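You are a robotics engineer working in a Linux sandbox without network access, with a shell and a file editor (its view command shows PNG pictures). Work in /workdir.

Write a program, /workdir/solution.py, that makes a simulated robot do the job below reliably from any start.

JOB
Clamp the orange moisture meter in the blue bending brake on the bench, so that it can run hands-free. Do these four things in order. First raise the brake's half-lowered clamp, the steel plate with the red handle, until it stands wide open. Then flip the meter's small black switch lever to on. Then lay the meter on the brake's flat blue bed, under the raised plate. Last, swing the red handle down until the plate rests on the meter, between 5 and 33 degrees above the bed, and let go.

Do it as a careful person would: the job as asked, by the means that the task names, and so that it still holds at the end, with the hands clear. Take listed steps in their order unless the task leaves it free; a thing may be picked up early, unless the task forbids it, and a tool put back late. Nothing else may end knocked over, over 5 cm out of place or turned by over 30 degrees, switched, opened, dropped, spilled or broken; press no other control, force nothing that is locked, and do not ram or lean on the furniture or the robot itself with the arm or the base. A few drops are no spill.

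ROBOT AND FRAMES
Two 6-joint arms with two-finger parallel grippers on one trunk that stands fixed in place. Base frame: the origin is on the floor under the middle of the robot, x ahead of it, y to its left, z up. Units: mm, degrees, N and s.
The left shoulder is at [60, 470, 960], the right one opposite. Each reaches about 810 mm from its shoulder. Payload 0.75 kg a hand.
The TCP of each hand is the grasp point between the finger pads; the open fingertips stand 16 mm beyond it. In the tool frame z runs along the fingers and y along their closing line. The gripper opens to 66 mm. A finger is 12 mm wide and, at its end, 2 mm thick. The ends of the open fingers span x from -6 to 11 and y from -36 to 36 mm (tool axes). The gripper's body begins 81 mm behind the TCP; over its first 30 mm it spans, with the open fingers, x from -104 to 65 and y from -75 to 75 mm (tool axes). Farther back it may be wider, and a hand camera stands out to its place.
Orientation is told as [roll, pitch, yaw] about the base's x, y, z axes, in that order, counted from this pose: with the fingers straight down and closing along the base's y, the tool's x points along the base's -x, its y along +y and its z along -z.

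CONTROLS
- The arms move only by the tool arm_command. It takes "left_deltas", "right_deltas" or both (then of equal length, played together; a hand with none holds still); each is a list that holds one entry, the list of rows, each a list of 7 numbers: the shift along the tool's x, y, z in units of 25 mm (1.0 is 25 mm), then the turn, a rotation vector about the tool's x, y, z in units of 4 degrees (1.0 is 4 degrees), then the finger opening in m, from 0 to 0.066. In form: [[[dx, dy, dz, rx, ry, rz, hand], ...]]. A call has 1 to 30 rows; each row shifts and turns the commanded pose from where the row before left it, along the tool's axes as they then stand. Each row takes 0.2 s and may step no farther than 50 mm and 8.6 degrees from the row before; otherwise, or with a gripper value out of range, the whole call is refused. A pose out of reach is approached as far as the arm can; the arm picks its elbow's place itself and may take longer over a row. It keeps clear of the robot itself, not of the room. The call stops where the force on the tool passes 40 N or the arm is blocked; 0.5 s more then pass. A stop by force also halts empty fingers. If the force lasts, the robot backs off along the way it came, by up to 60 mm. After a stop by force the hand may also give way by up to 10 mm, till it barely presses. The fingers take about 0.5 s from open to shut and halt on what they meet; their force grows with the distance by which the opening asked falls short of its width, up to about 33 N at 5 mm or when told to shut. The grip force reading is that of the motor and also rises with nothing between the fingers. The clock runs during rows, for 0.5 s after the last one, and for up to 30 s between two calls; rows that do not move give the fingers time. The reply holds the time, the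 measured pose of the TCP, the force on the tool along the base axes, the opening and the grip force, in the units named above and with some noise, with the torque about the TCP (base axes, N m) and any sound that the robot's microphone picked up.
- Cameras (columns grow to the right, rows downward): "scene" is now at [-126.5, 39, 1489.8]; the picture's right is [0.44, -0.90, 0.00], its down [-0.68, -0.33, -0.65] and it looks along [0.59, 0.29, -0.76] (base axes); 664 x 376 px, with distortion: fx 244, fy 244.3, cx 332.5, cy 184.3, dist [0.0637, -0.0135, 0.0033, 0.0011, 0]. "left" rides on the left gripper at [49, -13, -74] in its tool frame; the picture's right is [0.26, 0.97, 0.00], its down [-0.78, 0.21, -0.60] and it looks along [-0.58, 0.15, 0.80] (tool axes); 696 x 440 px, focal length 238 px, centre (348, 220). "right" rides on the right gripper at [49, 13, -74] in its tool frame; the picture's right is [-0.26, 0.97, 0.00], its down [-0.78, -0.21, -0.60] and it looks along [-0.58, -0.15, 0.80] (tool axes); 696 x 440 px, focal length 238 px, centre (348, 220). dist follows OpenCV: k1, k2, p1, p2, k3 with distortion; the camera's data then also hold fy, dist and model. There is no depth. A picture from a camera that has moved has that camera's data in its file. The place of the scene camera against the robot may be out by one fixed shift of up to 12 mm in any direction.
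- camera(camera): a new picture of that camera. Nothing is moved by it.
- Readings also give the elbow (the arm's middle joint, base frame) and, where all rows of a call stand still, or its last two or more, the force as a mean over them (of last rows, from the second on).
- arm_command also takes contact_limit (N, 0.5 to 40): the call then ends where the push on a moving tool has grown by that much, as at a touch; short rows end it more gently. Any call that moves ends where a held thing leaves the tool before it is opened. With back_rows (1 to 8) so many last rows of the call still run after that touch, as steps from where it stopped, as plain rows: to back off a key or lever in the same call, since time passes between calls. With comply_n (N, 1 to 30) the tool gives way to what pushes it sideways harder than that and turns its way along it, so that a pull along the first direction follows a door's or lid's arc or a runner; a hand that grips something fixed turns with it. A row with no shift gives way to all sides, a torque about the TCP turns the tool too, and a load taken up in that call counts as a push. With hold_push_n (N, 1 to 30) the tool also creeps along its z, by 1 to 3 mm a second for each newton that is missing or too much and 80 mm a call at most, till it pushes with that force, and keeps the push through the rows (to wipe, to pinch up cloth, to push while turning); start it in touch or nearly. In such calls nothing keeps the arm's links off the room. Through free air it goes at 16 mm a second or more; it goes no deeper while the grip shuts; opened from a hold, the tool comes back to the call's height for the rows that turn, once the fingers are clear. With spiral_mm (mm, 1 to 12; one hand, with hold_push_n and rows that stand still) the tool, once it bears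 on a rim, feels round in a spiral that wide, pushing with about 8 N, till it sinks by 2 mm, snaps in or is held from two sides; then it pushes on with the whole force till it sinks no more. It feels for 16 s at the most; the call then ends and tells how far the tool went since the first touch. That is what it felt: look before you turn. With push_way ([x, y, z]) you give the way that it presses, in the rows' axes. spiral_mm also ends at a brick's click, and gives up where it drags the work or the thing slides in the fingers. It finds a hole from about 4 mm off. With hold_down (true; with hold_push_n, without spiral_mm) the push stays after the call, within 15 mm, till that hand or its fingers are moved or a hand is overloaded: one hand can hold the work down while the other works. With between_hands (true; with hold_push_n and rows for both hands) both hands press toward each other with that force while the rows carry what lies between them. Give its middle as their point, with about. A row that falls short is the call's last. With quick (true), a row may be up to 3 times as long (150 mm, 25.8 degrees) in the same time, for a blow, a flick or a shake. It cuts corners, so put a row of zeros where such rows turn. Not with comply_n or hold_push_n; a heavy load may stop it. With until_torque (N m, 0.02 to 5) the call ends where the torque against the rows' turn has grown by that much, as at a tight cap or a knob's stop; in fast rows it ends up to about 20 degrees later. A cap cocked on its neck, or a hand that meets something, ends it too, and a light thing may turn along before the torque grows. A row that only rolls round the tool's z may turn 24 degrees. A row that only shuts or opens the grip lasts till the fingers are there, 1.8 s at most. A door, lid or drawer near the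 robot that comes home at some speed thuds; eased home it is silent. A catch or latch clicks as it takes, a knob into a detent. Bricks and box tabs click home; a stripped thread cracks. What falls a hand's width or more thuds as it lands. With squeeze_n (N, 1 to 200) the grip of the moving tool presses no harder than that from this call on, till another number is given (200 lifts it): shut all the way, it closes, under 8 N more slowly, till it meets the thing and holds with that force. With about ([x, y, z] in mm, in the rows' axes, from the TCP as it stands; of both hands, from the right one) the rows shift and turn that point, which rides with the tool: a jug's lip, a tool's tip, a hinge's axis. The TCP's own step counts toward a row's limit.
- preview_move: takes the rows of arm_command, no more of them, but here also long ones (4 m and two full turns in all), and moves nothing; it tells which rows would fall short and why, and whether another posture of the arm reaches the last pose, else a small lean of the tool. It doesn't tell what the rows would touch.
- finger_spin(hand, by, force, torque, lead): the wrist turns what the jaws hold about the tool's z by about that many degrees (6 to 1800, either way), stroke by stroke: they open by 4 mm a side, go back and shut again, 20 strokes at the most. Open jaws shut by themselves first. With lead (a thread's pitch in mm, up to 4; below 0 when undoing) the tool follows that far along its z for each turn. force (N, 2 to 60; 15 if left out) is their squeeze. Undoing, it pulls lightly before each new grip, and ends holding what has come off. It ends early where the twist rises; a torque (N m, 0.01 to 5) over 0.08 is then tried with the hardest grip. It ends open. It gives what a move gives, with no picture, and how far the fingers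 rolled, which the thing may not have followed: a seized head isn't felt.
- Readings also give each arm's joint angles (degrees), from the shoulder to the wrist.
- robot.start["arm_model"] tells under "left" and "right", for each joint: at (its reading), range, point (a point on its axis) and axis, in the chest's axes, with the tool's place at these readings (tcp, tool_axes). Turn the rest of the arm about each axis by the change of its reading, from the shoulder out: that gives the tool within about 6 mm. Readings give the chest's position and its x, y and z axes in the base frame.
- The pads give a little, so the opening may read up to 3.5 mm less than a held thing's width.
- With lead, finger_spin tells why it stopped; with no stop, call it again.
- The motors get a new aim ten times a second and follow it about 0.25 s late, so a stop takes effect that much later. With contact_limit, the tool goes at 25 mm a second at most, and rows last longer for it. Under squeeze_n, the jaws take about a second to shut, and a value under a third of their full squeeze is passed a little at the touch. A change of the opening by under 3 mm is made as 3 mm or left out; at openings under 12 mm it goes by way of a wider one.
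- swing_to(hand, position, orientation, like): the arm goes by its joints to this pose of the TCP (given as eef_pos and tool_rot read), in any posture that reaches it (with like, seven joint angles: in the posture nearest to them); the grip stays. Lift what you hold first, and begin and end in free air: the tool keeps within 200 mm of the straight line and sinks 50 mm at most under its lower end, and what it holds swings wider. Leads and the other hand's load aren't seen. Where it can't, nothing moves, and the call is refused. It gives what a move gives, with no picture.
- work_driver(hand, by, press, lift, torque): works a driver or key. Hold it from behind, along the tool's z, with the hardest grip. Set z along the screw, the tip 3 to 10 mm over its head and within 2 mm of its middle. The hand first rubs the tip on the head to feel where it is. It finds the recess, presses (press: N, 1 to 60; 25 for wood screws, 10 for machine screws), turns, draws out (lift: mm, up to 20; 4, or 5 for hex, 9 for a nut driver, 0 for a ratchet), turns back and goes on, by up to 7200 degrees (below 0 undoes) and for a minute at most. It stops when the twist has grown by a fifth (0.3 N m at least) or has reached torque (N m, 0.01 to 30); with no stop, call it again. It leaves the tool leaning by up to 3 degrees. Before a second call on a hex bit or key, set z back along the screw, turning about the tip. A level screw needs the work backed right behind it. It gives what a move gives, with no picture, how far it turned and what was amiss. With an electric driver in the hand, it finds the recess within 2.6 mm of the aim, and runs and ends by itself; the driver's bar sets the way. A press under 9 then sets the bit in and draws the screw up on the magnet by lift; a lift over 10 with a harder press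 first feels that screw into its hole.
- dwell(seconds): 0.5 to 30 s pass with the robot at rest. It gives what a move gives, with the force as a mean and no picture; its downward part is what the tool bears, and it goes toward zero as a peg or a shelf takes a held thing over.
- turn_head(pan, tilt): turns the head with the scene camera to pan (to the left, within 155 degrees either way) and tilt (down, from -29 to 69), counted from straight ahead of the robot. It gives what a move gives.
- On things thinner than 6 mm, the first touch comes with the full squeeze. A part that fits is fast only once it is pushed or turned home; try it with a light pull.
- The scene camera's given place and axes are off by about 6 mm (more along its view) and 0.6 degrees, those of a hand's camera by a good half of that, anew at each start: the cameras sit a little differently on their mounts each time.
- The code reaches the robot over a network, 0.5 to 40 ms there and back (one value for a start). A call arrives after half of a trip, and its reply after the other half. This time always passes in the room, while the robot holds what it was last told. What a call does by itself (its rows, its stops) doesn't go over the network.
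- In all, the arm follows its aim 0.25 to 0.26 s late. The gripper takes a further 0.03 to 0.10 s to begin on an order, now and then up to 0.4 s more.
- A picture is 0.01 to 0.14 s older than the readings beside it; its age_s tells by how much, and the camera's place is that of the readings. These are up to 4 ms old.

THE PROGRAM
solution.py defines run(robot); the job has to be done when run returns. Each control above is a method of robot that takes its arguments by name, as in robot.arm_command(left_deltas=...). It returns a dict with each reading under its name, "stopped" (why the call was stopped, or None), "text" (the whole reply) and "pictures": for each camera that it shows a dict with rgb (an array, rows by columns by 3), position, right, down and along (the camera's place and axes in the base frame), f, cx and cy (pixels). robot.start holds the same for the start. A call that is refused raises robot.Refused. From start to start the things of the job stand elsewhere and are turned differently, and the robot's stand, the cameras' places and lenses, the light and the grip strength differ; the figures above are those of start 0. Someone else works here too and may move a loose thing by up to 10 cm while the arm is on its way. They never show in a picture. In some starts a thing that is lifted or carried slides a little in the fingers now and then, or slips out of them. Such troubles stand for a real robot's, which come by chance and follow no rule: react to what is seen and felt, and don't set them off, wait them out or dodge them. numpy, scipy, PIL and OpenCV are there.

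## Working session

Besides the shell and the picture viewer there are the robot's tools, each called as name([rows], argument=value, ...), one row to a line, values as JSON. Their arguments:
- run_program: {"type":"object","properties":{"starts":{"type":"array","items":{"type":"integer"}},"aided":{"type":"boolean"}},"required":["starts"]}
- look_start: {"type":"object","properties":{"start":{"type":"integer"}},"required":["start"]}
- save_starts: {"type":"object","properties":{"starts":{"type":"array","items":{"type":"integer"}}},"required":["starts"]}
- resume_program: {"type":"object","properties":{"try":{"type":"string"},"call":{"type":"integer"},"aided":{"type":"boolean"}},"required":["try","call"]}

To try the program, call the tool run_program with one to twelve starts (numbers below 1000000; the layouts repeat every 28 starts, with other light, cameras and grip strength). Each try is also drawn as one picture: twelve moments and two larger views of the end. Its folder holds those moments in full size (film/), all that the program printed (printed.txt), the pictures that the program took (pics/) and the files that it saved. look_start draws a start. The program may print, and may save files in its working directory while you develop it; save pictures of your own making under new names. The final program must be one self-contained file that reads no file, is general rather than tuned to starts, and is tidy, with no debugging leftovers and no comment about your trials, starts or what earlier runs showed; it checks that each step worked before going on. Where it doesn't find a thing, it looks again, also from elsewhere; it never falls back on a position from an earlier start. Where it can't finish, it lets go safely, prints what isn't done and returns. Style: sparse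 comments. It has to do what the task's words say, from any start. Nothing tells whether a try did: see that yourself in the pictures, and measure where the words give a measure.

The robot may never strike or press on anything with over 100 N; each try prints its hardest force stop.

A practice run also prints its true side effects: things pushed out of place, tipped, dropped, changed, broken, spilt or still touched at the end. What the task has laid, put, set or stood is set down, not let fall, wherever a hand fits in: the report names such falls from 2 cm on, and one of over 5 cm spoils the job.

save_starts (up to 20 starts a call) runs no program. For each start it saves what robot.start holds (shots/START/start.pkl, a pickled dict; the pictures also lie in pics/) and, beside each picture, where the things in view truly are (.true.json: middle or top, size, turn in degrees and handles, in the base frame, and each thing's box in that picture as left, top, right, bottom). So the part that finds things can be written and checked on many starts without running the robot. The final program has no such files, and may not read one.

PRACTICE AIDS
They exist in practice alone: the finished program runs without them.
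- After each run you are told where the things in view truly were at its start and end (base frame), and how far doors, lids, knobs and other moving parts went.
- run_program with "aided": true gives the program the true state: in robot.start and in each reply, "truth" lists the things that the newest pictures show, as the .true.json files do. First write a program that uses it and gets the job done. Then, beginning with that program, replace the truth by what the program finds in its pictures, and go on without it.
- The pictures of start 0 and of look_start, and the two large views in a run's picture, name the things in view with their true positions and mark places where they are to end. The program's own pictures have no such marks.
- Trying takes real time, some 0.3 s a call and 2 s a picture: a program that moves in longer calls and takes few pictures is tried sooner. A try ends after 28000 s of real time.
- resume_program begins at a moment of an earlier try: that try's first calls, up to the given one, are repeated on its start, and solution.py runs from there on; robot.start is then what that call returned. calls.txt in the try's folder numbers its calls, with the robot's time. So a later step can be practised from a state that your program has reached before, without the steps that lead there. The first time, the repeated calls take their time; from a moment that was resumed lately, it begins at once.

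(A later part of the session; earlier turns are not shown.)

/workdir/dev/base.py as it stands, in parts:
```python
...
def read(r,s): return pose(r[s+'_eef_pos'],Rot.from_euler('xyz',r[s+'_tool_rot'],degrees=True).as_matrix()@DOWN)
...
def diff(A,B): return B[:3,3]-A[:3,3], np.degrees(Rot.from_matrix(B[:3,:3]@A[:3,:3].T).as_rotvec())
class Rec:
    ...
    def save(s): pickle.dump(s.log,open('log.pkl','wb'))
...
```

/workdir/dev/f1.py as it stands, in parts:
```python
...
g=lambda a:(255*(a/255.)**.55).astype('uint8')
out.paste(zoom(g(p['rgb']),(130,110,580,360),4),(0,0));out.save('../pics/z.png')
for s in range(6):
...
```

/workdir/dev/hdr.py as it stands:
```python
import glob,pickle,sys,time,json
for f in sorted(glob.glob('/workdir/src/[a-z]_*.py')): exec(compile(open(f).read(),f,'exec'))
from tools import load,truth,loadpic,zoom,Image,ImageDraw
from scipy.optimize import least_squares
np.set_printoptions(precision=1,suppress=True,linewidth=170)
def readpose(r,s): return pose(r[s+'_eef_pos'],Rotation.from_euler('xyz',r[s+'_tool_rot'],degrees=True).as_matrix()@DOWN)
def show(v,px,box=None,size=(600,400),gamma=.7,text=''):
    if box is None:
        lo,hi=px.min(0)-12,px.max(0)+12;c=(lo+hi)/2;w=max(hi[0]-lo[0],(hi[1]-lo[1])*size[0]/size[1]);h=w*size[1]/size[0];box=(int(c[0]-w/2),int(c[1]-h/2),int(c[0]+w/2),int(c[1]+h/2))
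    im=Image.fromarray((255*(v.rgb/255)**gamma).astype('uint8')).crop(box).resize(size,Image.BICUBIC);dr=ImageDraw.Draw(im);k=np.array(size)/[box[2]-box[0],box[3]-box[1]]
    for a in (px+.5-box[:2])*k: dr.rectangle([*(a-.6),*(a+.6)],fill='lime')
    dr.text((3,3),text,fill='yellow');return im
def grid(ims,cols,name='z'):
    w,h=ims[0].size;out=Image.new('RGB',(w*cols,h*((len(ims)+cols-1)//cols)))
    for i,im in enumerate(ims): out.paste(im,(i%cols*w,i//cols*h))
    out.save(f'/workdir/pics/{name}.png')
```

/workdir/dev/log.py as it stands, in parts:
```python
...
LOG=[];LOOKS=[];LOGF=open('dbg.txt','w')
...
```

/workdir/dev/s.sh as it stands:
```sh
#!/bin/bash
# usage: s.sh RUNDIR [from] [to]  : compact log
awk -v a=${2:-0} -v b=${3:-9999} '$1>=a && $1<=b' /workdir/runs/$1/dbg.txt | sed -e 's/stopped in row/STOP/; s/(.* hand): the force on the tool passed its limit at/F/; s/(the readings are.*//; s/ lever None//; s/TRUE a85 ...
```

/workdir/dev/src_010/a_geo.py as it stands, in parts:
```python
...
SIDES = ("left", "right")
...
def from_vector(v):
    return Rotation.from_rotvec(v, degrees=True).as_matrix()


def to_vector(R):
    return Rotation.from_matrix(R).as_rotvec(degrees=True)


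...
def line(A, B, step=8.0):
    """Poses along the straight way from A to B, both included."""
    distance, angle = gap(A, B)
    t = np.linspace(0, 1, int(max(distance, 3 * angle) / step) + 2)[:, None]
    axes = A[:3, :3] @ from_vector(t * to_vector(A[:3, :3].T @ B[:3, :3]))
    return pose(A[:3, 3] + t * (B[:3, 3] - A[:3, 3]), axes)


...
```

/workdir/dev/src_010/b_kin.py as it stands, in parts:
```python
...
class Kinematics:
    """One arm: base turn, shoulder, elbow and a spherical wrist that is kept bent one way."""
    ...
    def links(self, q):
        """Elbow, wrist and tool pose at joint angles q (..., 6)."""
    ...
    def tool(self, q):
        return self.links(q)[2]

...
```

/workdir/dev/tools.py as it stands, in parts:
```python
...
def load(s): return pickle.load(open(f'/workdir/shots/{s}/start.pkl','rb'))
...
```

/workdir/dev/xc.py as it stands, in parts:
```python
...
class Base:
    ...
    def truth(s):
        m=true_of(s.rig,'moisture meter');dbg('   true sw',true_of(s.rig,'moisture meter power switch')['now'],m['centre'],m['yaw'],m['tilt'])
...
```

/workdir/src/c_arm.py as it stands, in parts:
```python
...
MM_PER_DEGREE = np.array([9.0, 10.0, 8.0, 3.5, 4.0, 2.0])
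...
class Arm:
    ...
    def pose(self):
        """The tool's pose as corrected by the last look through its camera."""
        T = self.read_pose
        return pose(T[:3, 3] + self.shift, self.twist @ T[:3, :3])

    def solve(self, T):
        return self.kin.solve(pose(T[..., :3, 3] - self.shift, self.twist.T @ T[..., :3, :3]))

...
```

```bash
cd /workdir/dev; cat > jk.py <<'E'
exec(open('hdr.py').read())
import os
np.set_printoptions(precision=2,suppress=True,linewidth=200)
def jac(k,q):
    T=k.tool(q);D=k.tool(q+np.eye(6)*0.01)
    return np.array([np.r_[(d[:3,3]-T[:3,3])/0.01,to_vector(d[:3,:3]@T[:3,:3].T)/0.01] for d in D]).T
def joints(run):
    st=int(run.split('start')[1]);d=load(st%28);LOG=pickle.load(open(f'../runs/{run}/log.pkl','rb'));K={s:Kinematics(d,s) for s in SIDES}
    r0=LOG[0][2] if 'left_eef_pos' in LOG[0][2] else d
    C={s:readpose(r0,s) for s in SIDES};out=[];Q={s:np.delete(r0[s+'_joint angles'],2) for s in SIDES}
    for i,(n,kw,r) in enumerate(LOG):
        if n!='arm_command': continue
        s='left' if 'left_deltas' in kw else 'right';A=[K[s].solve(C[s])[0]];rows=kw[s+'_deltas'][0]
        for row in rows: C[s]=C[s]@pose(np.array(row[:3])*25,from_vector(np.array(row[3:6])*4));A.append(K[s].solve(C[s])[0])
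        q=np.delete(r[s+'_joint angles'],2)
        if any('out of reach' in k for k in r): break
        if r['stopped']: C={t:readpose(r,t) for t in SIDES}
        J=jac(K[s],q);tau=J[:3].T@r[s+'_force']*np.degrees(1)/1000+J[3:].T@r[s+'_wrist_torque']
        out.append(dict(run=run,i=i+1,s=s,A=np.array(A),q=q,q0=Q[s],tau=tau,stop=r['stopped'],rest=not np.any(rows[-1][:6]),moves=np.any(np.array(rows)[:,:6]),o=r[s+'_opening'],K=K[s]));Q[s]=q
    return out
RUNS=sorted(os.path.basename(d) for d in glob.glob('../runs/01*')+glob.glob('../runs/009*') if os.path.exists(d+'/log.pkl'))
if __name__=='__main__':
  for run in RUNS:
    D=joints(run)
    for s in SIDES:
        E=[x for x in D if x['s']==s and not x['stop']]
        X=np.array([x['A'][-1]-x['q'] for x in E]);Y=np.array([x['tau'] for x in E]);o=[]
        for j in range(6):
            p=np.polyfit(Y[:,j],X[:,j],1);o.append((1/p[0],p[1],np.std(X[:,j]-np.polyval(p,Y[:,j]))))
        o=np.array(o);print(run,s[0],len(E),'K',o[:,0],'b',o[:,1],'sd',o[:,2])
E
python3 jk.py
```

```text
009_start1 l 60 K [ 35.32  -3.13  -9.61  -3.32 -14.59  -0.35] b [ 0.05 -0.33 -0.09 -0.02 -0.06  0.29] sd [0.66 0.72 0.3  0.64 0.25 0.53]
009_start1 r 66 K [ -3.02  -4.48 -10.11  -2.32 -20.1    4.15] b [ 0.3  -0.05  0.02  0.14 -0.09  0.13] sd [0.56 0.79 0.42 0.58 0.41 0.47]
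009_start2 l 89 K [-100.51   -3.96   -7.46   -5.7   -70.8    -0.28] b [-0.48 -0.16 -0.08  0.66 -0.38  0.15] sd [0.51 0.68 0.38 0.53 0.35 0.53]
009_start2 r 22 K [ 11.05  -8.6  -11.31  -3.6  -24.65   1.11] b [ 0.08 -0.63  0.23  0.52 -0.41 -0.29] sd [0.29 0.85 0.35 0.25 0.27 0.29]
009_start3 l 99 K [-102.8    -3.74   -6.97   -3.12  -93.62   -0.28] b [-0.26 -0.39 -0.47  0.82 -0.13 -0.55] sd [0.43 0.77 0.39 0.49 0.4  0.52]
009_start3 r 19 K [-12.15   7.57 -12.1   -5.56  87.9   -0.11] b [-0.23 -0.76 -0.    0.59 -0.28 -0.2 ] sd [0.51 0.79 0.51 0.23 0.35 0.41]
009_start8 l 128 K [ 238.72   -6.76  -14.77   -2.79 -102.19   -0.34] b [-0.07 -0.22 -0.03  0.53 -0.18 -0.23] sd [0.28 1.01 0.5  0.36 0.37 0.38]
009_start8 r 38 K [-107.32   26.81  -20.38   -2.03 -256.87    0.34] b [ 0.25 -1.35  0.54  0.06 -0.36 -0.18] sd [0.53 1.16 0.68 0.32 0.39 0.54]
009_start9 l 81 K [-11.65  -3.11  -8.01  -3.62 -22.6   -0.36] b [-0.14 -0.44  0.07  0.27 -0.01 -0.22] sd [0.53 0.66 0.48 0.69 0.5  0.59]
009_start9 r 48 K [ -3.08  -3.24 -13.69  -1.64 -16.71  -0.55] b [ 0.19 -0.4  -0.23  0.08 -0.03  0.03] sd [0.77 0.81 0.45 0.72 0.37 0.62]
010_start13 l 82 K [-61.18  -2.96  -7.07  -3.96 -26.45  -0.43] b [-0.22 -0.64 -0.19  0.45 -0.21 -0.1 ] sd [0.32 0.7  0.24 0.4  0.27 0.46]
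010_start13 r 21 K [ -4.36   5.86 -11.25 -10.97 -12.31  -0.26] b [ 0.32 -0.99  0.32  0.69  0.06 -0.12] sd [0.55 0.84 0.38 0.38 0.29 0.43]
010_start22 l 64 K [-35.88  -2.32  -8.56  -2.24 -15.55  -0.31] b [ 0.08 -0.65 -0.08  0.6  -0.09  0.13] sd [0.32 0.68 0.27 0.36 0.26 0.44]
010_start22 r 63 K [-27.57  -5.73 -10.04 -37.93  51.69   2.56] b [-0.12 -0.88  0.04  0.54 -0.3  -0.06] sd [0.31 1.08 0.33 0.29 0.35 0.38]
010_start26 l 55 K [-13.39  -3.09  -8.19  -4.05 -19.09  -0.27] b [-0.31 -0.54 -0.07  0.39 -0.16 -0.02] sd [0.59 0.54 0.31 0.47 0.33 0.58]
010_start26 r 29 K [-5.9  -5.15 -9.31 -3.66 58.39 -3.52] b [ 0.02 -0.56 -0.2   0.64 -0.04 -0.13] sd [0.46 0.77 0.29 0.3  0.26 0.34]
010_start6 l 93 K [-28.97  -3.39  -9.46  -2.75 -17.69  -0.48] b [-0.19 -0.64  0.03  0.48 -0.28 -0.09] sd [0.31 0.73 0.26 0.39 0.29 0.51]
010_start6 r 22 K [ -55.28   -4.54 2549.76   -4.42  -18.36   -1.41] b [-0.05 -0.75  0.42  0.62 -0.16 -0.18] sd [0.31 0.78 0.28 0.29 0.31 0.24]
010_start7 l 47 K [-60.1   -4.65 -11.4   -2.55 -18.23  -0.3 ] b [-0.08 -0.75  0.26  0.13 -0.23  0.04] sd [0.32 0.67 0.4  0.36 0.33 0.41]
010_start7 r 69 K [ 193.7    -3.94  -12.45 -182.31  -55.84   -1.67] b [ 0.15 -0.49 -0.03 -0.06 -0.1   0.25] sd [0.66 1.16 0.44 0.61 0.37 0.63]
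010_start9 l 51 K [332.65  -3.57  -7.11  -3.93 -16.67  -0.34] b [-0.26 -0.59 -0.11  0.58 -0.13 -0.08] sd [0.6  0.62 0.23 0.46 0.29 0.52]
010_start9 r 48 K [ 118.62   -4.53   -9.35   -5.96 -188.31    0.96] b [-0.06 -0.96  0.01  0.82 -0.25 -0.3 ] sd [0.43 0.98 0.39 0.36 0.4  0.52]
011_start32 l 52 K [-18.47  -3.14  -8.52  -4.61 -11.03  -0.26] b [-0.23 -0.37 -0.16  0.5  -0.24 -0.06] sd [0.37 0.63 0.21 0.34 0.26 0.39]
011_start32 r 85 K [  -2.95   -4.09   -9.95   -2.1  -458.22    1.06] b [-0.02 -0.82  0.06  0.77 -0.16 -0.21] sd [0.6  0.88 0.33 0.37 0.29 0.26]
011_start33 l 76 K [-54.42  -5.24  -8.57  -4.75  67.16  -0.27] b [-0.23 -0.53 -0.26  0.25 -0.25 -0.06] sd [0.26 0.89 0.26 0.34 0.32 0.33]
011_start33 r 30 K [ 12.05  -2.82 -11.65  10.87 -15.39 -42.62] b [-0.08 -0.64 -0.12  0.81  0.07 -0.36] sd [0.23 0.7  0.21 0.31 0.3  0.4 ]
011_start38 l 62 K [ 46.68  -4.06 -10.55  -2.84 -92.01  -0.27] b [-0.08 -0.6   0.14  0.28 -0.19  0.08] sd [0.31 0.79 0.26 0.4  0.34 0.35]
011_start38 r 41 K [-30.96  -3.73 -10.3   -2.52 -28.33  -1.88] b [ 0.05 -0.32 -0.11  0.13 -0.11  0.06] sd [0.73 0.91 0.18 0.66 0.32 0.58]Traceback (most recent call last):
  File "/workdir/dev/jk.py", line 29, in <module>
    p=np.polyfit(Y[:,j],X[:,j],1);o.append((1/p[0],p[1],np.std(X[:,j]-np.polyval(p,Y[:,j]))))
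                 ~^^^^^
IndexError: too many indices for array: array is 1-dimensional, but 2 were indexed
```

```bash
cd /workdir/dev; cat > jm.py <<'E'
exec(open('jk.py').read().split("if __name__")[0])
import matplotlib;matplotlib.use('Agg');import matplotlib.pyplot as plt
rows=[]
for run in RUNS:
    try: D=joints(run)
    except Exception as e: print(run,e);continue
    for x in D:
        if x['stop'] or not x['rest'] or not x['moves']: continue
        A=x['A'];el,wr,T=x['K'].links(x['q']);sh=x['K'].shoulder
        for j in range(6):
            d=x['q'][j]-x['q0'][j];a=np.diff(A[:,j])[:-1];tail=a[-3:]
            if abs(d)>0.5 and np.all(tail*np.sign(d)>-0.02): rows.append((RUNS.index(run),x['s']=='left',x['i'],j,np.sign(d),x['q'][j]-A[-1,j],abs(a[-1]),np.linalg.norm((wr-sh)[:2]),np.linalg.norm((el-sh)[:2])*np.sign(x['q'][1]+11),x['q'][j],50<x['o']<60,abs(d)))
R=np.array(rows,float);pickle.dump(R,open('lagrows.pkl','wb'));print(R.shape)
fig,ax=plt.subplots(3,6,figsize=(20,11))
for j in range(6):
    for sg,c in((1,'b'),(-1,'r')):
        S=R[(R[:,3]==j)&(R[:,4]==sg)]
        ax[0,j].plot(S[:,7],S[:,5],c+'.',ms=3);ax[1,j].plot(S[:,6],S[:,5],c+'.',ms=3);ax[2,j].plot(S[:,0]+.4*S[:,1],S[:,5],c+'.',ms=3)
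    for k in range(3): ax[k,j].set_ylim((-1.5,3.5) if j==1 else (-2,2));ax[k,j].grid()
    ax[0,j].set_title(f'j{j+1} vs reach');ax[1,j].set_title('vs speed');ax[2,j].set_title('vs run')
plt.tight_layout();plt.savefig('../pics/z.png',dpi=80)
E
python3 jm.py
```

```text
Traceback (most recent call last):
  File "/workdir/dev/jm.py", line 2, in <module>
    import matplotlib;matplotlib.use('Agg');import matplotlib.pyplot as plt
    ^^^^^^^^^^^^^^^^^
ModuleNotFoundError: No module named 'matplotlib'
```

```bash
cd /workdir/dev; python3 - <<'E'
s=open('jm.py').read()
s=s.replace("import matplotlib;matplotlib.use('Agg');import matplotlib.pyplot as plt\n","")
s=s[:s.index('fig,ax=')]+'''
ims=[]
for k,(name,fx,lo,hi) in enumerate((('reach',lambda S:S[:,7],100,700),('speed',lambda S:S[:,6],0,4),('run',lambda S:S[:,0]+.4*S[:,1],-1,len(RUNS)))):
  for j in range(6):
    im=Image.new('RGB',(280,300),'white');d=ImageDraw.Draw(im);y0,y1=(-1.5,3.5) if j==1 else (-2,2)
    for g in np.arange(-2,4): y=300*(y1-g)/(y1-y0);d.line([0,y,280,y],fill='black' if g==0 else 'lightgray')
    for sg,c in((1,'blue'),(-1,'red')):
        S=R[(R[:,3]==j)&(R[:,4]==sg)]
        for x,y in zip(280*(fx(S)-lo)/(hi-lo),300*(y1-S[:,5])/(y1-y0)): d.rectangle([x,y,x+1,y+1],fill=c)
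    d.text((3,3),f'j{j+1} vs {name} {lo}..{hi}',fill='black');d.rectangle([0,0,279,299],outline='gray');ims.append(im)
grid(ims,6)
'''
open('jm.py','w').write(s)
E
python3 jm.py
```

```text
(4723, 12)
```

View /workdir/pics/z.png

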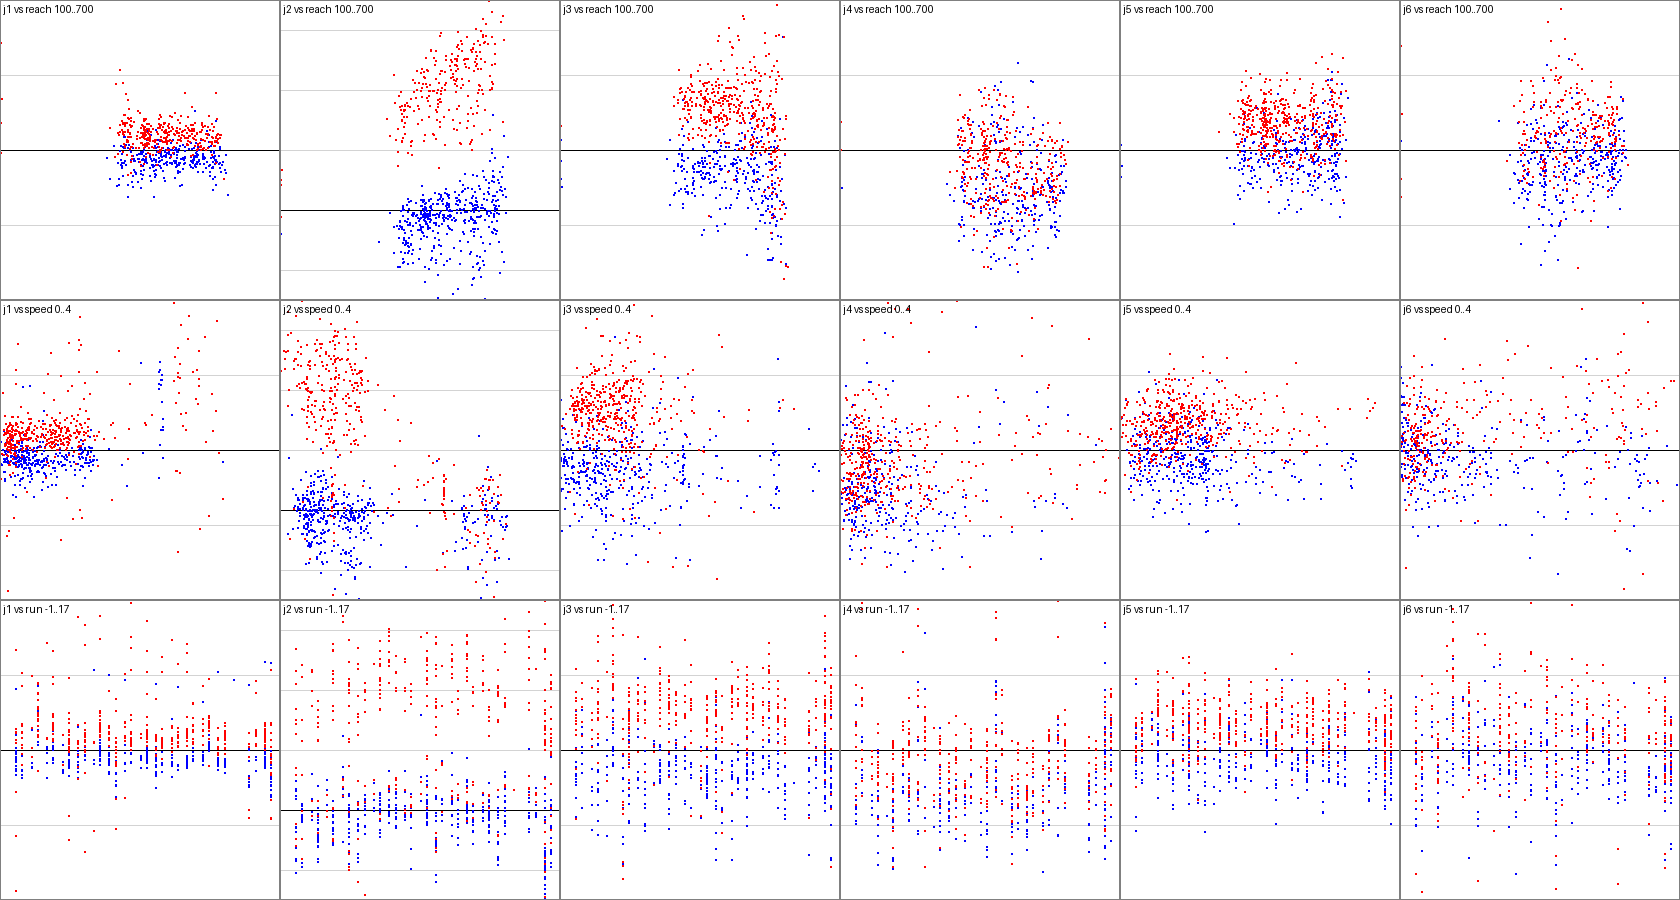

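```bash
cd /workdir/dev; cat > jp.py <<'E'
exec(open('jk.py').read().split("if __name__")[0])
SEQ=[]
for run in RUNS:
    try: D=joints(run)
    except Exception as e: continue
    for s in SIDES:
        seq=[]
        for x in D:
            if x['s']!=s or not x['moves']: continue
            A=x['A'];k=x['K'];el,wr,T=k.links(x['q']);d=x['q']-x['q0'];a=np.diff(A,axis=0);a=a[:-1] if x['rest'] else a
            ok=(np.abs(d)>0.35)&np.all(a[-2:]*np.sign(d)>-0.02,0)&(not x['stop'])
            seq.append(dict(ok=ok,fw=d>0,lag=x['q']-A[-1],travel=np.linalg.norm(d*MM_PER_DEGREE),reach=np.linalg.norm((wr-k.shoulder)[:2]),J=jac(k,x['q'])[:3],free=x['rest'],q=x['q'],held=50<x['o']<60,T=T,m=k.mirror,el=el,wr=wr,run=run))
        if seq: SEQ.append(seq)
pickle.dump(SEQ,open('seq.pkl','wb'))
E
python3 jp.py; cat > jq.py <<'E'
import pickle,numpy as np
from scipy.optimize import least_squares
np.set_printoptions(precision=2,suppress=True,linewidth=200)
SEQ=pickle.load(open('seq.pkl','rb'));ALL=[x for s in SEQ for x in s if x['reach']>300 and x['free']]
for j in range(6):
  for fw in(0,1):
    S=[x for x in ALL if x['ok'][j] and x['fw'][j]==fw]
    y=np.array([x['lag'][j] for x in S]);X=np.array([[1,(x['reach']-450)/100,x['held'],x['m']] for x in S],float)
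    p=least_squares(lambda p:X@p-y,np.zeros(4),loss='soft_l1',f_scale=.2).x;print(j+1,fw,len(S),p,'mad %.2f -> %.2f'%(1.48*np.median(abs(y-np.median(y))),1.48*np.median(abs(y-X@p))))
CUR=np.array([[0.3,1.8,0.4,0.2,0.6,0.25],[-0.2,0.1,-0.6,-0.2,0.1,-0.2]]);SH=np.array([0,0,0,.8,.8,.5])
B0=np.array([[.18,2.0,.55,-.1,.35,.15],[-.1,0,-.2,-.45,0,-.05]]);B1=np.array([[0,.38,0,0,0,0],[0,.1,0,0,0,0]])
def run(kind,g=.2,L=150,gl=1,sh=SH):
    E=[]
    for seq in SEQ:
        glob=np.zeros((2,6));loc=np.zeros((2,6))
        for x in seq:
            base=CUR if kind=='cur' else B0+B1*(x['reach']-450)/100
            if kind!='cur': loc=loc*np.exp(-x['travel']/L)
            P=base+glob+loc;pred=np.where(x['fw'],P[1],P[0]);miss=(x['lag']-pred)*x['ok']
            if x['reach']>300 and x['travel']<150 and x['ok'].any() and x['free']: E.append(np.linalg.norm(x['J']@miss))
            if not x['free']: continue
            w=np.where([~x['fw'],x['fw']],1,sh)
            if kind=='cur': glob=glob+miss*w
            else:
                k=g*(x['reach']>300);glob=glob+k*miss*w;loc=loc+(gl-k)*miss*w
    E=np.array(E);return np.percentile(E,[50,75,90,97])
print('cur',run('cur'))
print('static',run('n',0,1,0))
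for g in(0,.15,.3):
  for L in(40,150,600):
    for gl in(.5,1): print(g,L,gl,run('n',g,L,gl),run('n',g,L,gl,np.array([.5,.3,.4,.8,.8,.8])))
E
python3 jq.py
```

```text
1 0 357 [ 0.18 -0.02  0.06 -0.02] mad 0.14 -> 0.14
1 1 336 [-0.12  0.02 -0.03 -0.01] mad 0.12 -> 0.13
2 0 260 [2.06 0.47 0.28 0.01] mad 0.62 -> 0.47
2 1 467 [-0.13  0.14  0.2  -0.01] mad 0.32 -> 0.30
3 0 462 [ 0.51 -0.21  0.19  0.  ] mad 0.34 -> 0.33
3 1 317 [-0.32 -0.13  0.02  0.  ] mad 0.33 -> 0.34
4 0 384 [-0.2  -0.09 -0.04 -0.09] mad 0.46 -> 0.41
4 1 318 [-0.57  0.02 -0.15 -0.02] mad 0.46 -> 0.45
5 0 471 [ 0.31  0.03  0.16 -0.1 ] mad 0.28 -> 0.26
5 1 340 [-0.09  0.07  0.1  -0.02] mad 0.32 -> 0.30
6 0 326 [ 0.18  0.06  0.17 -0.05] mad 0.41 -> 0.43
6 1 381 [-0.14  0.11 -0.11  0.  ] mad 0.33 -> 0.33
cur [ 2.33  4.44 11.79 22.93]
static [ 2.32  4.26  6.75 10.7 ]
0 40 0.5 [2.17 4.02 6.37 9.69] [2.14 3.96 6.3  9.68]
0 40 1 [2.08 3.95 6.15 9.02] [2.07 3.79 6.05 8.72]
0 150 0.5 [1.96 3.61 5.51 7.57] [1.9  3.41 5.35 7.45]
0 150 1 [1.92 3.27 4.93 6.81] [1.9  3.04 4.8  6.62]
0 600 0.5 [1.9  3.16 4.96 6.77] [1.82 3.   4.63 6.33]
0 600 1 [1.88 3.11 4.81 6.95] [1.83 2.88 4.41 6.57]
0.15 40 0.5 [1.86 3.   4.77 6.72] [1.8  2.85 4.55 6.57]
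0.15 40 1 [1.83 2.92 4.61 6.61] [1.77 2.78 4.48 6.38]
0.15 150 0.5 [1.78 2.89 4.56 6.31] [1.72 2.72 4.23 6.24]
0.15 150 1 [1.76 2.86 4.36 6.19] [1.71 2.68 4.25 5.79]
0.15 600 0.5 [1.81 2.91 4.49 5.98] [1.69 2.77 4.33 6.01]
0.15 600 1 [1.87 3.1  4.69 6.84] [1.79 2.83 4.39 6.45]
0.3 40 0.5 [1.77 2.88 4.41 6.26] [1.68 2.75 4.22 6.18]
0.3 40 1 [1.75 2.79 4.29 6.05] [1.66 2.68 4.25 5.89]
0.3 150 0.5 [1.75 2.82 4.35 6.03] [1.66 2.69 4.17 5.98]
0.3 150 1 [1.73 2.84 4.24 6.08] [1.65 2.74 4.06 5.93]
0.3 600 0.5 [1.76 2.89 4.3  5.97] [1.62 2.76 4.22 5.79]
0.3 600 1 [1.87 3.05 4.71 6.82] [1.78 2.9  4.44 6.34]
```

```bash
cd /workdir; python3 - <<'E'
from PIL import Image
import glob
a=Image.open('runs/011_start42/fit_081_right.jpg').crop((400,150,1000,650));b=Image.open('runs/010_start22/fit_158_left.jpg').crop((400,480,640,680)).resize((600,500),Image.BICUBIC)
c=Image.open('runs/011_start42/fit_089_left.jpg').crop((400,50,1000,550))
o=Image.new('RGB',(1800,500));o.paste(a,(0,0));o.paste(b,(600,0));o.paste(c,(1200,0));o.save('pics/z.png')
E
cd dev; python3 -c "
exec(open('hdr.py').read())
k=Kinematics(load(0),'left');print(k.crank,k.upper,k.fore,k.hand,k.low,k.high)
import json;print([t for t in json.load(open('../shots/0/pics/000_scene.true.json')) if 'switch' in t['name']][0])"; cat pl.py
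```

```text
11.22440599618176 305.8809735828626 299.97383219207643 199.70493233768664 [-169.  -98.   20. -169.   14. -169.] [169.  64. 172. 169. 120. 169.]
exec(open('hdr.py').read())
class RB: pass
def tmeter(T):
    m=T['moisture meter'];M=flat_pose(*m['centre'][:2],m['foot_top_z'][0],m['yaw']);return M@pose([0,-6.5,0])
def desc(T,B): L=inverse(B)@T;return '(%d,%d,%d|%d)'%(*L[:3,3].round(),round(yaw_of(L)))
def gd(G): return 'g%d t%d c%+d'%(G[1,3],np.degrees(np.arcsin(G[1,2])).round(),np.sign(G[1,0]))
cache={}
def setup(s):
    r=RB();r.start=load(s);rig=Rig(r);S=Sight(rig);T=truth(s);b=tuple(T['flashing brake clamp']['pivot'][:2]);S.brake=flat_pose(*b,860,0);S.angle=85;S.meter=tmeter(T);P=Planner(rig,S)
    if b not in cache: t=time.time();P.prepare();cache[b]=P.spots,P.beds,P.lay_worth,P.flip_worth;print(b,'prep',time.time()-t,len(P.spots.poses),'best bed',P.beds.ease.max(),'lay',P.lay_worth.max(),'flip',P.flip_worth.max())
    P.spots,P.beds,P.lay_worth,P.flip_worth=cache[b];return rig,S,P
def chain(S,P):
    sw=False;out=[desc(S.meter,S.brake)]
    for step in range(6):
        for o in P.options(sw):
            if o[0]=='flip':
                out.append('FLIP %s %s e%.0f'%(o[1].side[0],gd(o[2]),P.flips(S.meter[None]).max()));sw=True;break
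            bed=o[3][2,3]>900;t=time.time();path=P.meter_route(o[1],o[2],o[3])
            if path is None: out.append('x');continue
            e=[P.reach_ease(o[1],m[None],o[2][None])[0,0] for m in(S.meter,o[3])]
            out.append('%s %s e%.0f/%.0f n%d>%s'%(o[1].side[0],gd(o[2]),*e,len(path),desc(o[3],S.brake))+(' q3=%.0f'%o[1].solve(o[3]@o[2])[0][2] if bed else ''));S.meter=o[3];break
        else: out.append('STUCK');break
        if S.meter[2,3]>900: break
    return out
if __name__=='__main__':
  for s in range(28):
    rig,S,P=setup(s);print(s,*chain(S,P),sep='  ')Traceback (most recent call last):
  File "<string>", line 4, in <module>
    import json;print([t for t in json.load(open('../shots/0/pics/000_scene.true.json')) if 'switch' in t['name']][0])
                                                                                                        ~^^^^^^^^
TypeError: string indices must be integers, not 'str'
```

View /workdir/pics/z.png

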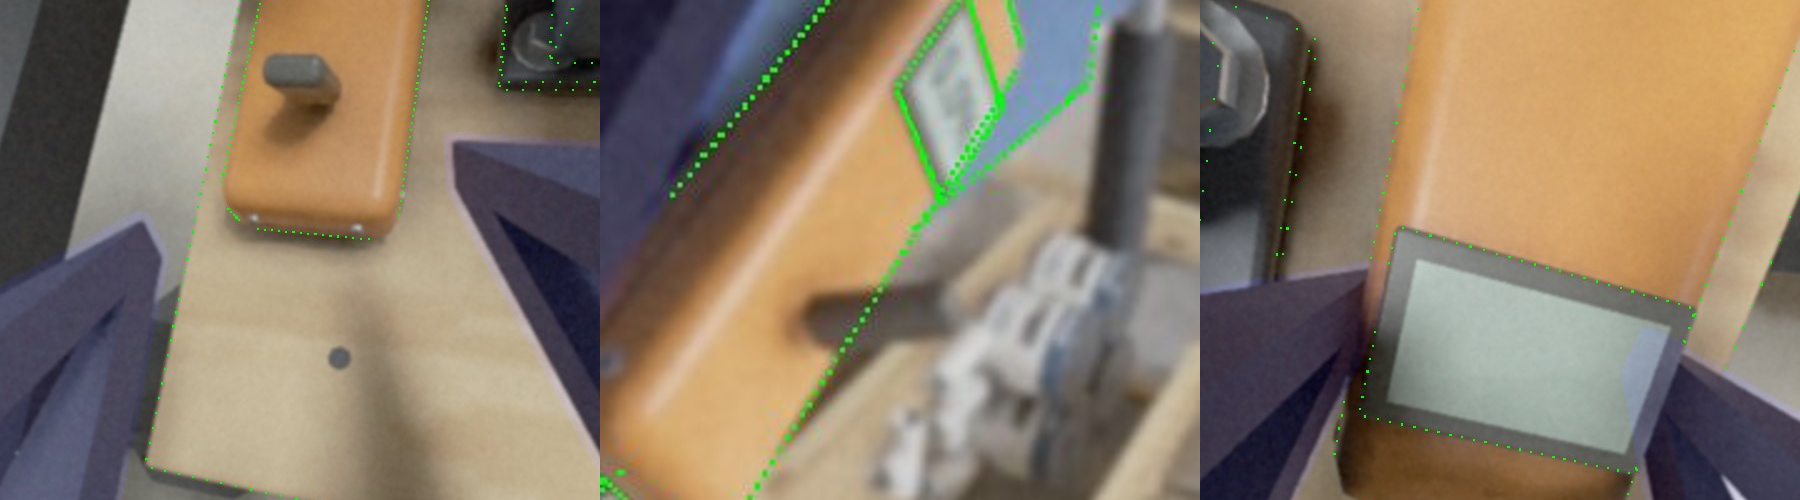

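```bash
cd /workdir/dev; python3 -c "
exec(open('hdr.py').read())
T=truth(0);print(T['moisture meter power switch']);print(T['moisture meter'])"; python3 pl.py > pl_before.txt; cat pl_before.txt | cut -c1-260
```

```text
{'name': 'moisture meter power switch', 'centre': [394.0, -25.0, 904.0], 'handles': [[390.0, -27.0, 912.0]], 'moves': 'turns', 'axis': [-0.41, 0.91, 0.0], 'pivot': [399.0, -22.0, 890.0], 'now': -0.0, 'shut_open': [0.0, 50.0], 'box': [424, 199, 432, 203]}
{'name': 'moisture meter', 'centre': [431.0, -8.0, 874.0], 'size': [56.0, 143.0, 28.0], 'yaw': -66.0, 'tilt': 0, 'foot_top_z': [860.0, 888.0], 'box': [410, 179, 437, 217]}
(570.0, 235.0) prep 1.7294402122497559 146 best bed 12.104793250188692 lay 12.104793250188692 flip 14.117534847493214
0  (-145,-246,0|-66)  r g-2 t15 c-1 e18/18 n19>(-215,-225,0|0)  FLIP l g36 t0 c-1 e12  r g-10 t50 c+1 e15/15 n41>(-60,-146,100|-25) q3=45
(570.0, 185.0) prep 1.6404526233673096 146 best bed 14.083720011720505 lay 14.083720011720505 flip 16.992282713614077
1  (-176,-231,0|-31)  r g-2 t15 c-1 e18/18 n13>(-215,-225,0|0)  FLIP l g36 t0 c-1 e12  r g-10 t44 c+1 e17/17 n37>(-40,-146,100|-25) q3=47
2  (-174,-231,0|160)  r g-2 t-30 c-1 e18/18 n13>(-215,-185,0|-180)  FLIP r g36 t-40 c-1 e18  l g-2 t0 c-1 e13/17 n20>(-200,-225,0|-105)  l g-10 t50 c+1 e15/15 n35>(-50,-138,100|-60) q3=48
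3  (-196,-233,0|-91)  l g-10 t20 c+1 e18/16 n33>(-230,-145,0|0)  FLIP l g36 t-20 c-1 e16  r g-36 t44 c+1 e16/16 n37>(-50,-146,100|-25) q3=45
4  (-185,-252,0|-49)  r g-2 t15 c-1 e18/18 n12>(-215,-225,0|0)  FLIP l g36 t0 c-1 e12  r g-10 t50 c+1 e15/15 n41>(-60,-146,100|-25) q3=45
5  (-102,-224,0|177)  r g10 t-38 c-1 e18/18 n24>(-215,-185,0|-180)  FLIP r g36 t-40 c-1 e18  l g-2 t0 c-1 e13/17 n20>(-200,-225,0|-105)  l g-10 t50 c+1 e15/15 n35>(-50,-138,100|-60) q3=48
6  (-155,-204,0|-105)  l g-36 t30 c+1 e18/18 n9>(-200,-225,0|-135)  FLIP r g36 t-30 c-1 e18  l g-10 t30 c+1 e18/18 n5>(-185,-225,0|-120)  l g-10 t50 c+1 e15/15 n44>(-50,-138,100|-60) q3=48
(620.0, 235.0) prep 1.0654394626617432 146 best bed 8.100351573606627 lay 8.100351573606627 flip 11.329922556451633
7  (-204,-253,0|-74)  r g-2 t15 c-1 e18/18 n17>(-215,-225,0|0)  FLIP l g36 t0 c-1 e12  r g-10 t60 c+1 e12/11 n42>(-60,-146,100|-30) q3=42
8  (-147,-254,0|83)  FLIP l g22 t-30 c-1 e16  l g10 t-30 c-1 e18/18 n11>(-200,-225,0|45)  r g-22 t50 c+1 e15/15 n45>(-50,-146,100|-25) q3=48
9  (-192,-237,0|-9)  r g-10 t38 c+1 e18/18 n12>(-230,-145,0|0)  FLIP l g36 t-20 c-1 e16  r g-36 t44 c+1 e16/16 n37>(-50,-146,100|-25) q3=45
10  (-196,-227,0|-114)  l g-10 t20 c+1 e18/16 n39>(-230,-145,0|0)  FLIP l g36 t-20 c-1 e16  r g-36 t44 c+1 e16/16 n37>(-50,-146,100|-25) q3=45
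11  (-181,-217,0|64)  FLIP l g22 t-30 c-1 e17  l g10 t-30 c-1 e18/18 n6>(-200,-225,0|45)  r g-22 t50 c+1 e15/15 n45>(-50,-146,100|-25) q3=48
12  (-186,-229,0|-40)  r g-2 t15 c-1 e18/18 n14>(-215,-225,0|0)  FLIP l g36 t0 c-1 e12  r g-10 t44 c+1 e17/17 n37>(-40,-146,100|-25) q3=47
13  (-133,-214,0|76)  l g36 t-50 c-1 e8/15 n4>(-155,-205,0|75)  l g36 t-38 c-1 e18/18 n4>(-170,-225,0|75)  FLIP l g36 t-50 c-1 e11  l g-2 t-50 c-1 e8/14 n36>(-60,-146,100|60) q3=80
(570.0, 285.0) prep 1.3601055145263672 146 best bed 15.962010107207444 lay 15.962010107207444 flip 15.759428579374257
14  (-210,-178,0|-8)  r g-10 t38 c+1 e18/18 n6>(-230,-145,0|0)  FLIP l g36 t-20 c-1 e16  l g2 t30 c+1 e14/18 n47>(-60,-146,100|-60) q3=56
15  (-157,-233,0|113)  l g10 t-30 c-1 e17/18 n16>(-200,-225,0|45)  FLIP l g22 t-30 c-1 e18  r g-22 t50 c+1 e15/15 n45>(-50,-146,100|-25) q3=48
16  (-153,-210,0|-102)  l g-36 t30 c+1 e18/18 n10>(-200,-225,0|-135)  FLIP r g36 t-30 c-1 e18  l g-10 t30 c+1 e18/18 n5>(-185,-225,0|-120)  l g-10 t50 c+1 e15/15 n44>(-50,-138,100|-60) q3=48
17  (-210,-170,0|11)  r g-36 t38 c+1 e18/18 n5>(-230,-145,0|0)  FLIP l g36 t-20 c-1 e16  r g-36 t44 c+1 e16/16 n37>(-50,-146,100|-25) q3=45
(620.0, 185.0) prep 1.2473931312561035 146 best bed 11.49231348824356 lay 11.49231348824356 flip 13.851050569297017
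18  (-219,-240,0|-7)  r g-10 t38 c+1 e18/18 n11>(-230,-145,0|0)  FLIP l g36 t-20 c-1 e16  r g-36 t44 c+1 e16/17 n37>(-50,-146,100|-30) q3=47
19  (-158,-239,0|107)  l g10 t-30 c-1 e18/18 n15>(-200,-225,0|45)  FLIP l g22 t-30 c-1 e18  r g-22 t50 c+1 e15/15 n45>(-50,-146,100|-25) q3=48
20  (-126,-241,0|-52)  r g-14 t15 c-1 e18/18 n19>(-215,-225,0|0)  FLIP l g36 t0 c-1 e12  r g-10 t44 c+1 e17/17 n37>(-40,-146,100|-25) q3=47
21  (-193,-231,0|-19)  r g-10 t38 c+1 e18/18 n12>(-230,-145,0|0)  FLIP l g36 t-20 c-1 e16  l g2 t30 c+1 e14/18 n47>(-60,-146,100|-60) q3=55
22  (-132,-236,0|-58)  r g-10 t30 c+1 e18/18 n18>(-200,-225,0|-135)  FLIP r g36 t-40 c-1 e18  l g-10 t38 c+1 e18/18 n5>(-185,-225,0|-120)  r g-10 t44 c+1 e17/17 n47>(-40,-146,100|-60) q3=47
23  (-141,-228,0|-3)  r g-10 t38 c+1 e18/18 n26>(-230,-145,0|0)  FLIP l g36 t-20 c-1 e15  r g-10 t38 c+1 e18/17 n36>(-60,-146,100|-25) q3=44
24  (-150,-201,0|-75)  l g-10 t38 c+1 e18/18 n4>(-155,-225,0|-75)  r g-14 t15 c-1 e15/18 n21>(-215,-225,0|0)  FLIP l g36 t0 c-1 e12  r g-10 t60 c+1 e12/11 n42>(-60,-146,100|-30) q3=42
25  (-183,-235,0|-56)  r g-10 t30 c+1 e18/18 n17>(-200,-225,0|-135)  FLIP r g36 t-40 c-1 e18  l g-10 t38 c+1 e18/18 n5>(-185,-225,0|-120)  r g-10 t44 c+1 e17/17 n47>(-40,-146,100|-60) q3=47
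26  (-219,-122,0|-3)  FLIP l g36 t-10 c-1 e11  r g-36 t38 c+1 e18/18 n32>(-50,-146,100|-25) q3=54
27  (-160,-196,0|-110)  l g-36 t30 c+1 e18/18 n8>(-185,-225,0|-135)  FLIP r g36 t-40 c-1 e18  l g-36 t30 c+1 e18/18 n8>(-170,-225,0|-105)  r g-10 t44 c+1 e17/17 n39>(-40,-146,100|-60) q3=47
```

```bash
cd /workdir; for d in runs/009* runs/010* runs/011*; do r=$(basename $d); echo "## $r"; dev/s.sh $r | awk '/== stroke/{f=1;print prev;n=0} f&&/ n /{n++; if(n>1) print} /heard|STOP/{f=0} {if(/LOOK/)prev=$0}' | sed -e 's/LOOK.*tcp/tcp/; s/ TRUE.*//; s/ o 0.0//; s/ t [0-9.]* at//; s/(the read.*//' | cut -c1-70 | awk 'NR<=4||/heard|STOP|tcp/{print;next}{k++; if(k%3==0)print}' | paste -sd' ' | cut -c1-520; done
```

```text
## 009_start1

## 009_start2

## 009_start3

## 009_start8

## 009_start9

## 010_start13
80 tcp [-29.8 -74.5 67.7] t22 off 82 r n 5 [508.9 -20. 915.8] F [-17 -12 2]  83 r n 27 [487.3 -23.8 901.4] F [26 6 0]  84 r n 3 [486.5 -24.5 901.6] F [28 6 2]  87 r n 3 [483.5 -26.3 901.8] F [33 6 1]  90 r n 2 [478.8 -28.9 901.9] F [36 6 -1]  91 r n 2 [471.1 -23.2 908.8] F [26 2 3] heard=click
## 010_start22
77 tcp [ 14.9 -84.5 78. ] t37 off 79 l n 6 [325.6 20.9 915.9] F [-6 12 2]  80 l n 21 [348.6 -4.5 915.3] F [-13 23 3] heard=click
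## 010_start26
43 tcp [ -0.7 -89.9 69.3] t50 off 45 r n 6 [355.2 -9.9 914. ] F [ -9 -10 3]  46 r n 19 [369.2 15.4 901.2] F [-11 -27 0]  47 r n 3 [366.4 23.8 906.5] F [-14 -27 1] heard=click
## 010_start6
76 tcp [ 13.1 -80.6 79.8] t28 off 78 l n 5 [317.4 49. 921.9] F [-2 0 5]  79 l n 20 [339.7 28. 913.8] F [-16 25 0]  80 l n 3 [342. 26.1 913.4] F [-16 26 0]  81 l n 3 [346.6 20.8 916.3] F [-14 24 1] heard=click
## 010_start7
99 tcp [ 1.1 -88.2 73.3] t49 off 101 r n 5 [393.1 -50.3 917.8] F [-14 -11 2]  102 r n 2 [394.8 -49.7 917.5] F [-13 -9 3]  103 r n 2 [395.7 -49.7 918. ] F [-6 -5 4]  104 r n 15 [401.6 -17.5 917.9] F [-11 -15 2] heard=click
## 010_start9
71 tcp [-26.9 -75. 70.1] t22 off 73 r n 6 [335. 14.5 915. ] F [ -5 -14 3]  74 r n 22 [339.1 48.7 916.7] F [ -7 -23 5] heard=click
## 011_start32
116 tcp [ -8.2 -84.9 77.4] t37 off 118 r n 4 [419. -49.2 918.8] F [2 1 5]  119 r n 2 [417.3 -49. 915.6] F [-10 -8 0]  120 r n 9 [408.9 -36.4 910.2] F [14 -5 1]  123 r n 1 [408.9 -33.8 908.4] F [18 -5 1]  126 r n 1 [409.1 -32.1 907.3] F [ 16 -15 1]  129 r n 1 [410. -30.2 906.7] F [ 20 -18 0]  132 r n 1 [407.7 -25.5 907.1] F [ 12 -28 1]  133 r n 8 [419.3 -50.8 916.5] F [-14 -9 0] heard=click
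## 011_start33
66 tcp [ 9.4 -78.8 82. ] t28 off 68 l n 6 [338.5 112.8 918.3] F [-8 8 1]  69 l n 16 [341.9 83.3 916.4] F [-11 23 1] heard=click
## 011_start38
70 tcp [-28.9 -75.4 70.1] t22 off 72 r n 6 [341.2 22.3 916.1] F [ -6 -13 4]  73 r n 21 [345.5 54.6 914.8] F [ -6 -27 5] heard=click
## 011_start39
42 tcp [-18.1 -77.7 75.9] t29 off 44 r n 4 [439.9 -31.5 919.2] F [-22 -18 -1]  45 r n 17 [421. -28.1 905.8] F [13 -1 -1]  46 r n 2 [419.3 -27.5 905.7] F [27 9 2]  49 r n 2 [417. -28.1 905.7] F [34 9 1]  51 r n 2 [413. -25.8 907. ] F [35 9 2] heard=click
## 011_start40
65 tcp [ -1.3 -91.9 68. ] t50 off 67 r n 6 [ 372.6 -123.5 913.3] F [-9 -7 2]  68 r n 15 [381.1 -99.5 905.8] F [-11 -25 0]  69 r n 2 [379.7 -91.8 909.3] F [ -8 -19 1] heard=click
## 011_start42
81 tcp [ 14.1 -90.9 69.1] t46 off 83 r n 5 [346.1 66.4 913.5] F [-13 -16 2]  84 r n 26 [356.9 88. 901.9] F [5 5 0] STOP 23 F 40 N  155 tcp [ 10.4 -90.7 62.7] t46 off 158 r n 24 [356.6 86.7 902.4] F [7 7 1] STOP 23 F 40 N  208 tcp [ 0.3 -90.3 71.5] t49 off 211 r n 23 [355.5 91.1 902.5] F [-15 -36 1]  212 r n 3 [358.2 92.1 902.7] F [ 5 6 -1] STOP 3 F 40 N  265 tcp [-32.4 -78.5 68.2] t23 off 268 r n 27 [348.4 120. 915.3] F [ -8 -30 3] heard=click
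```

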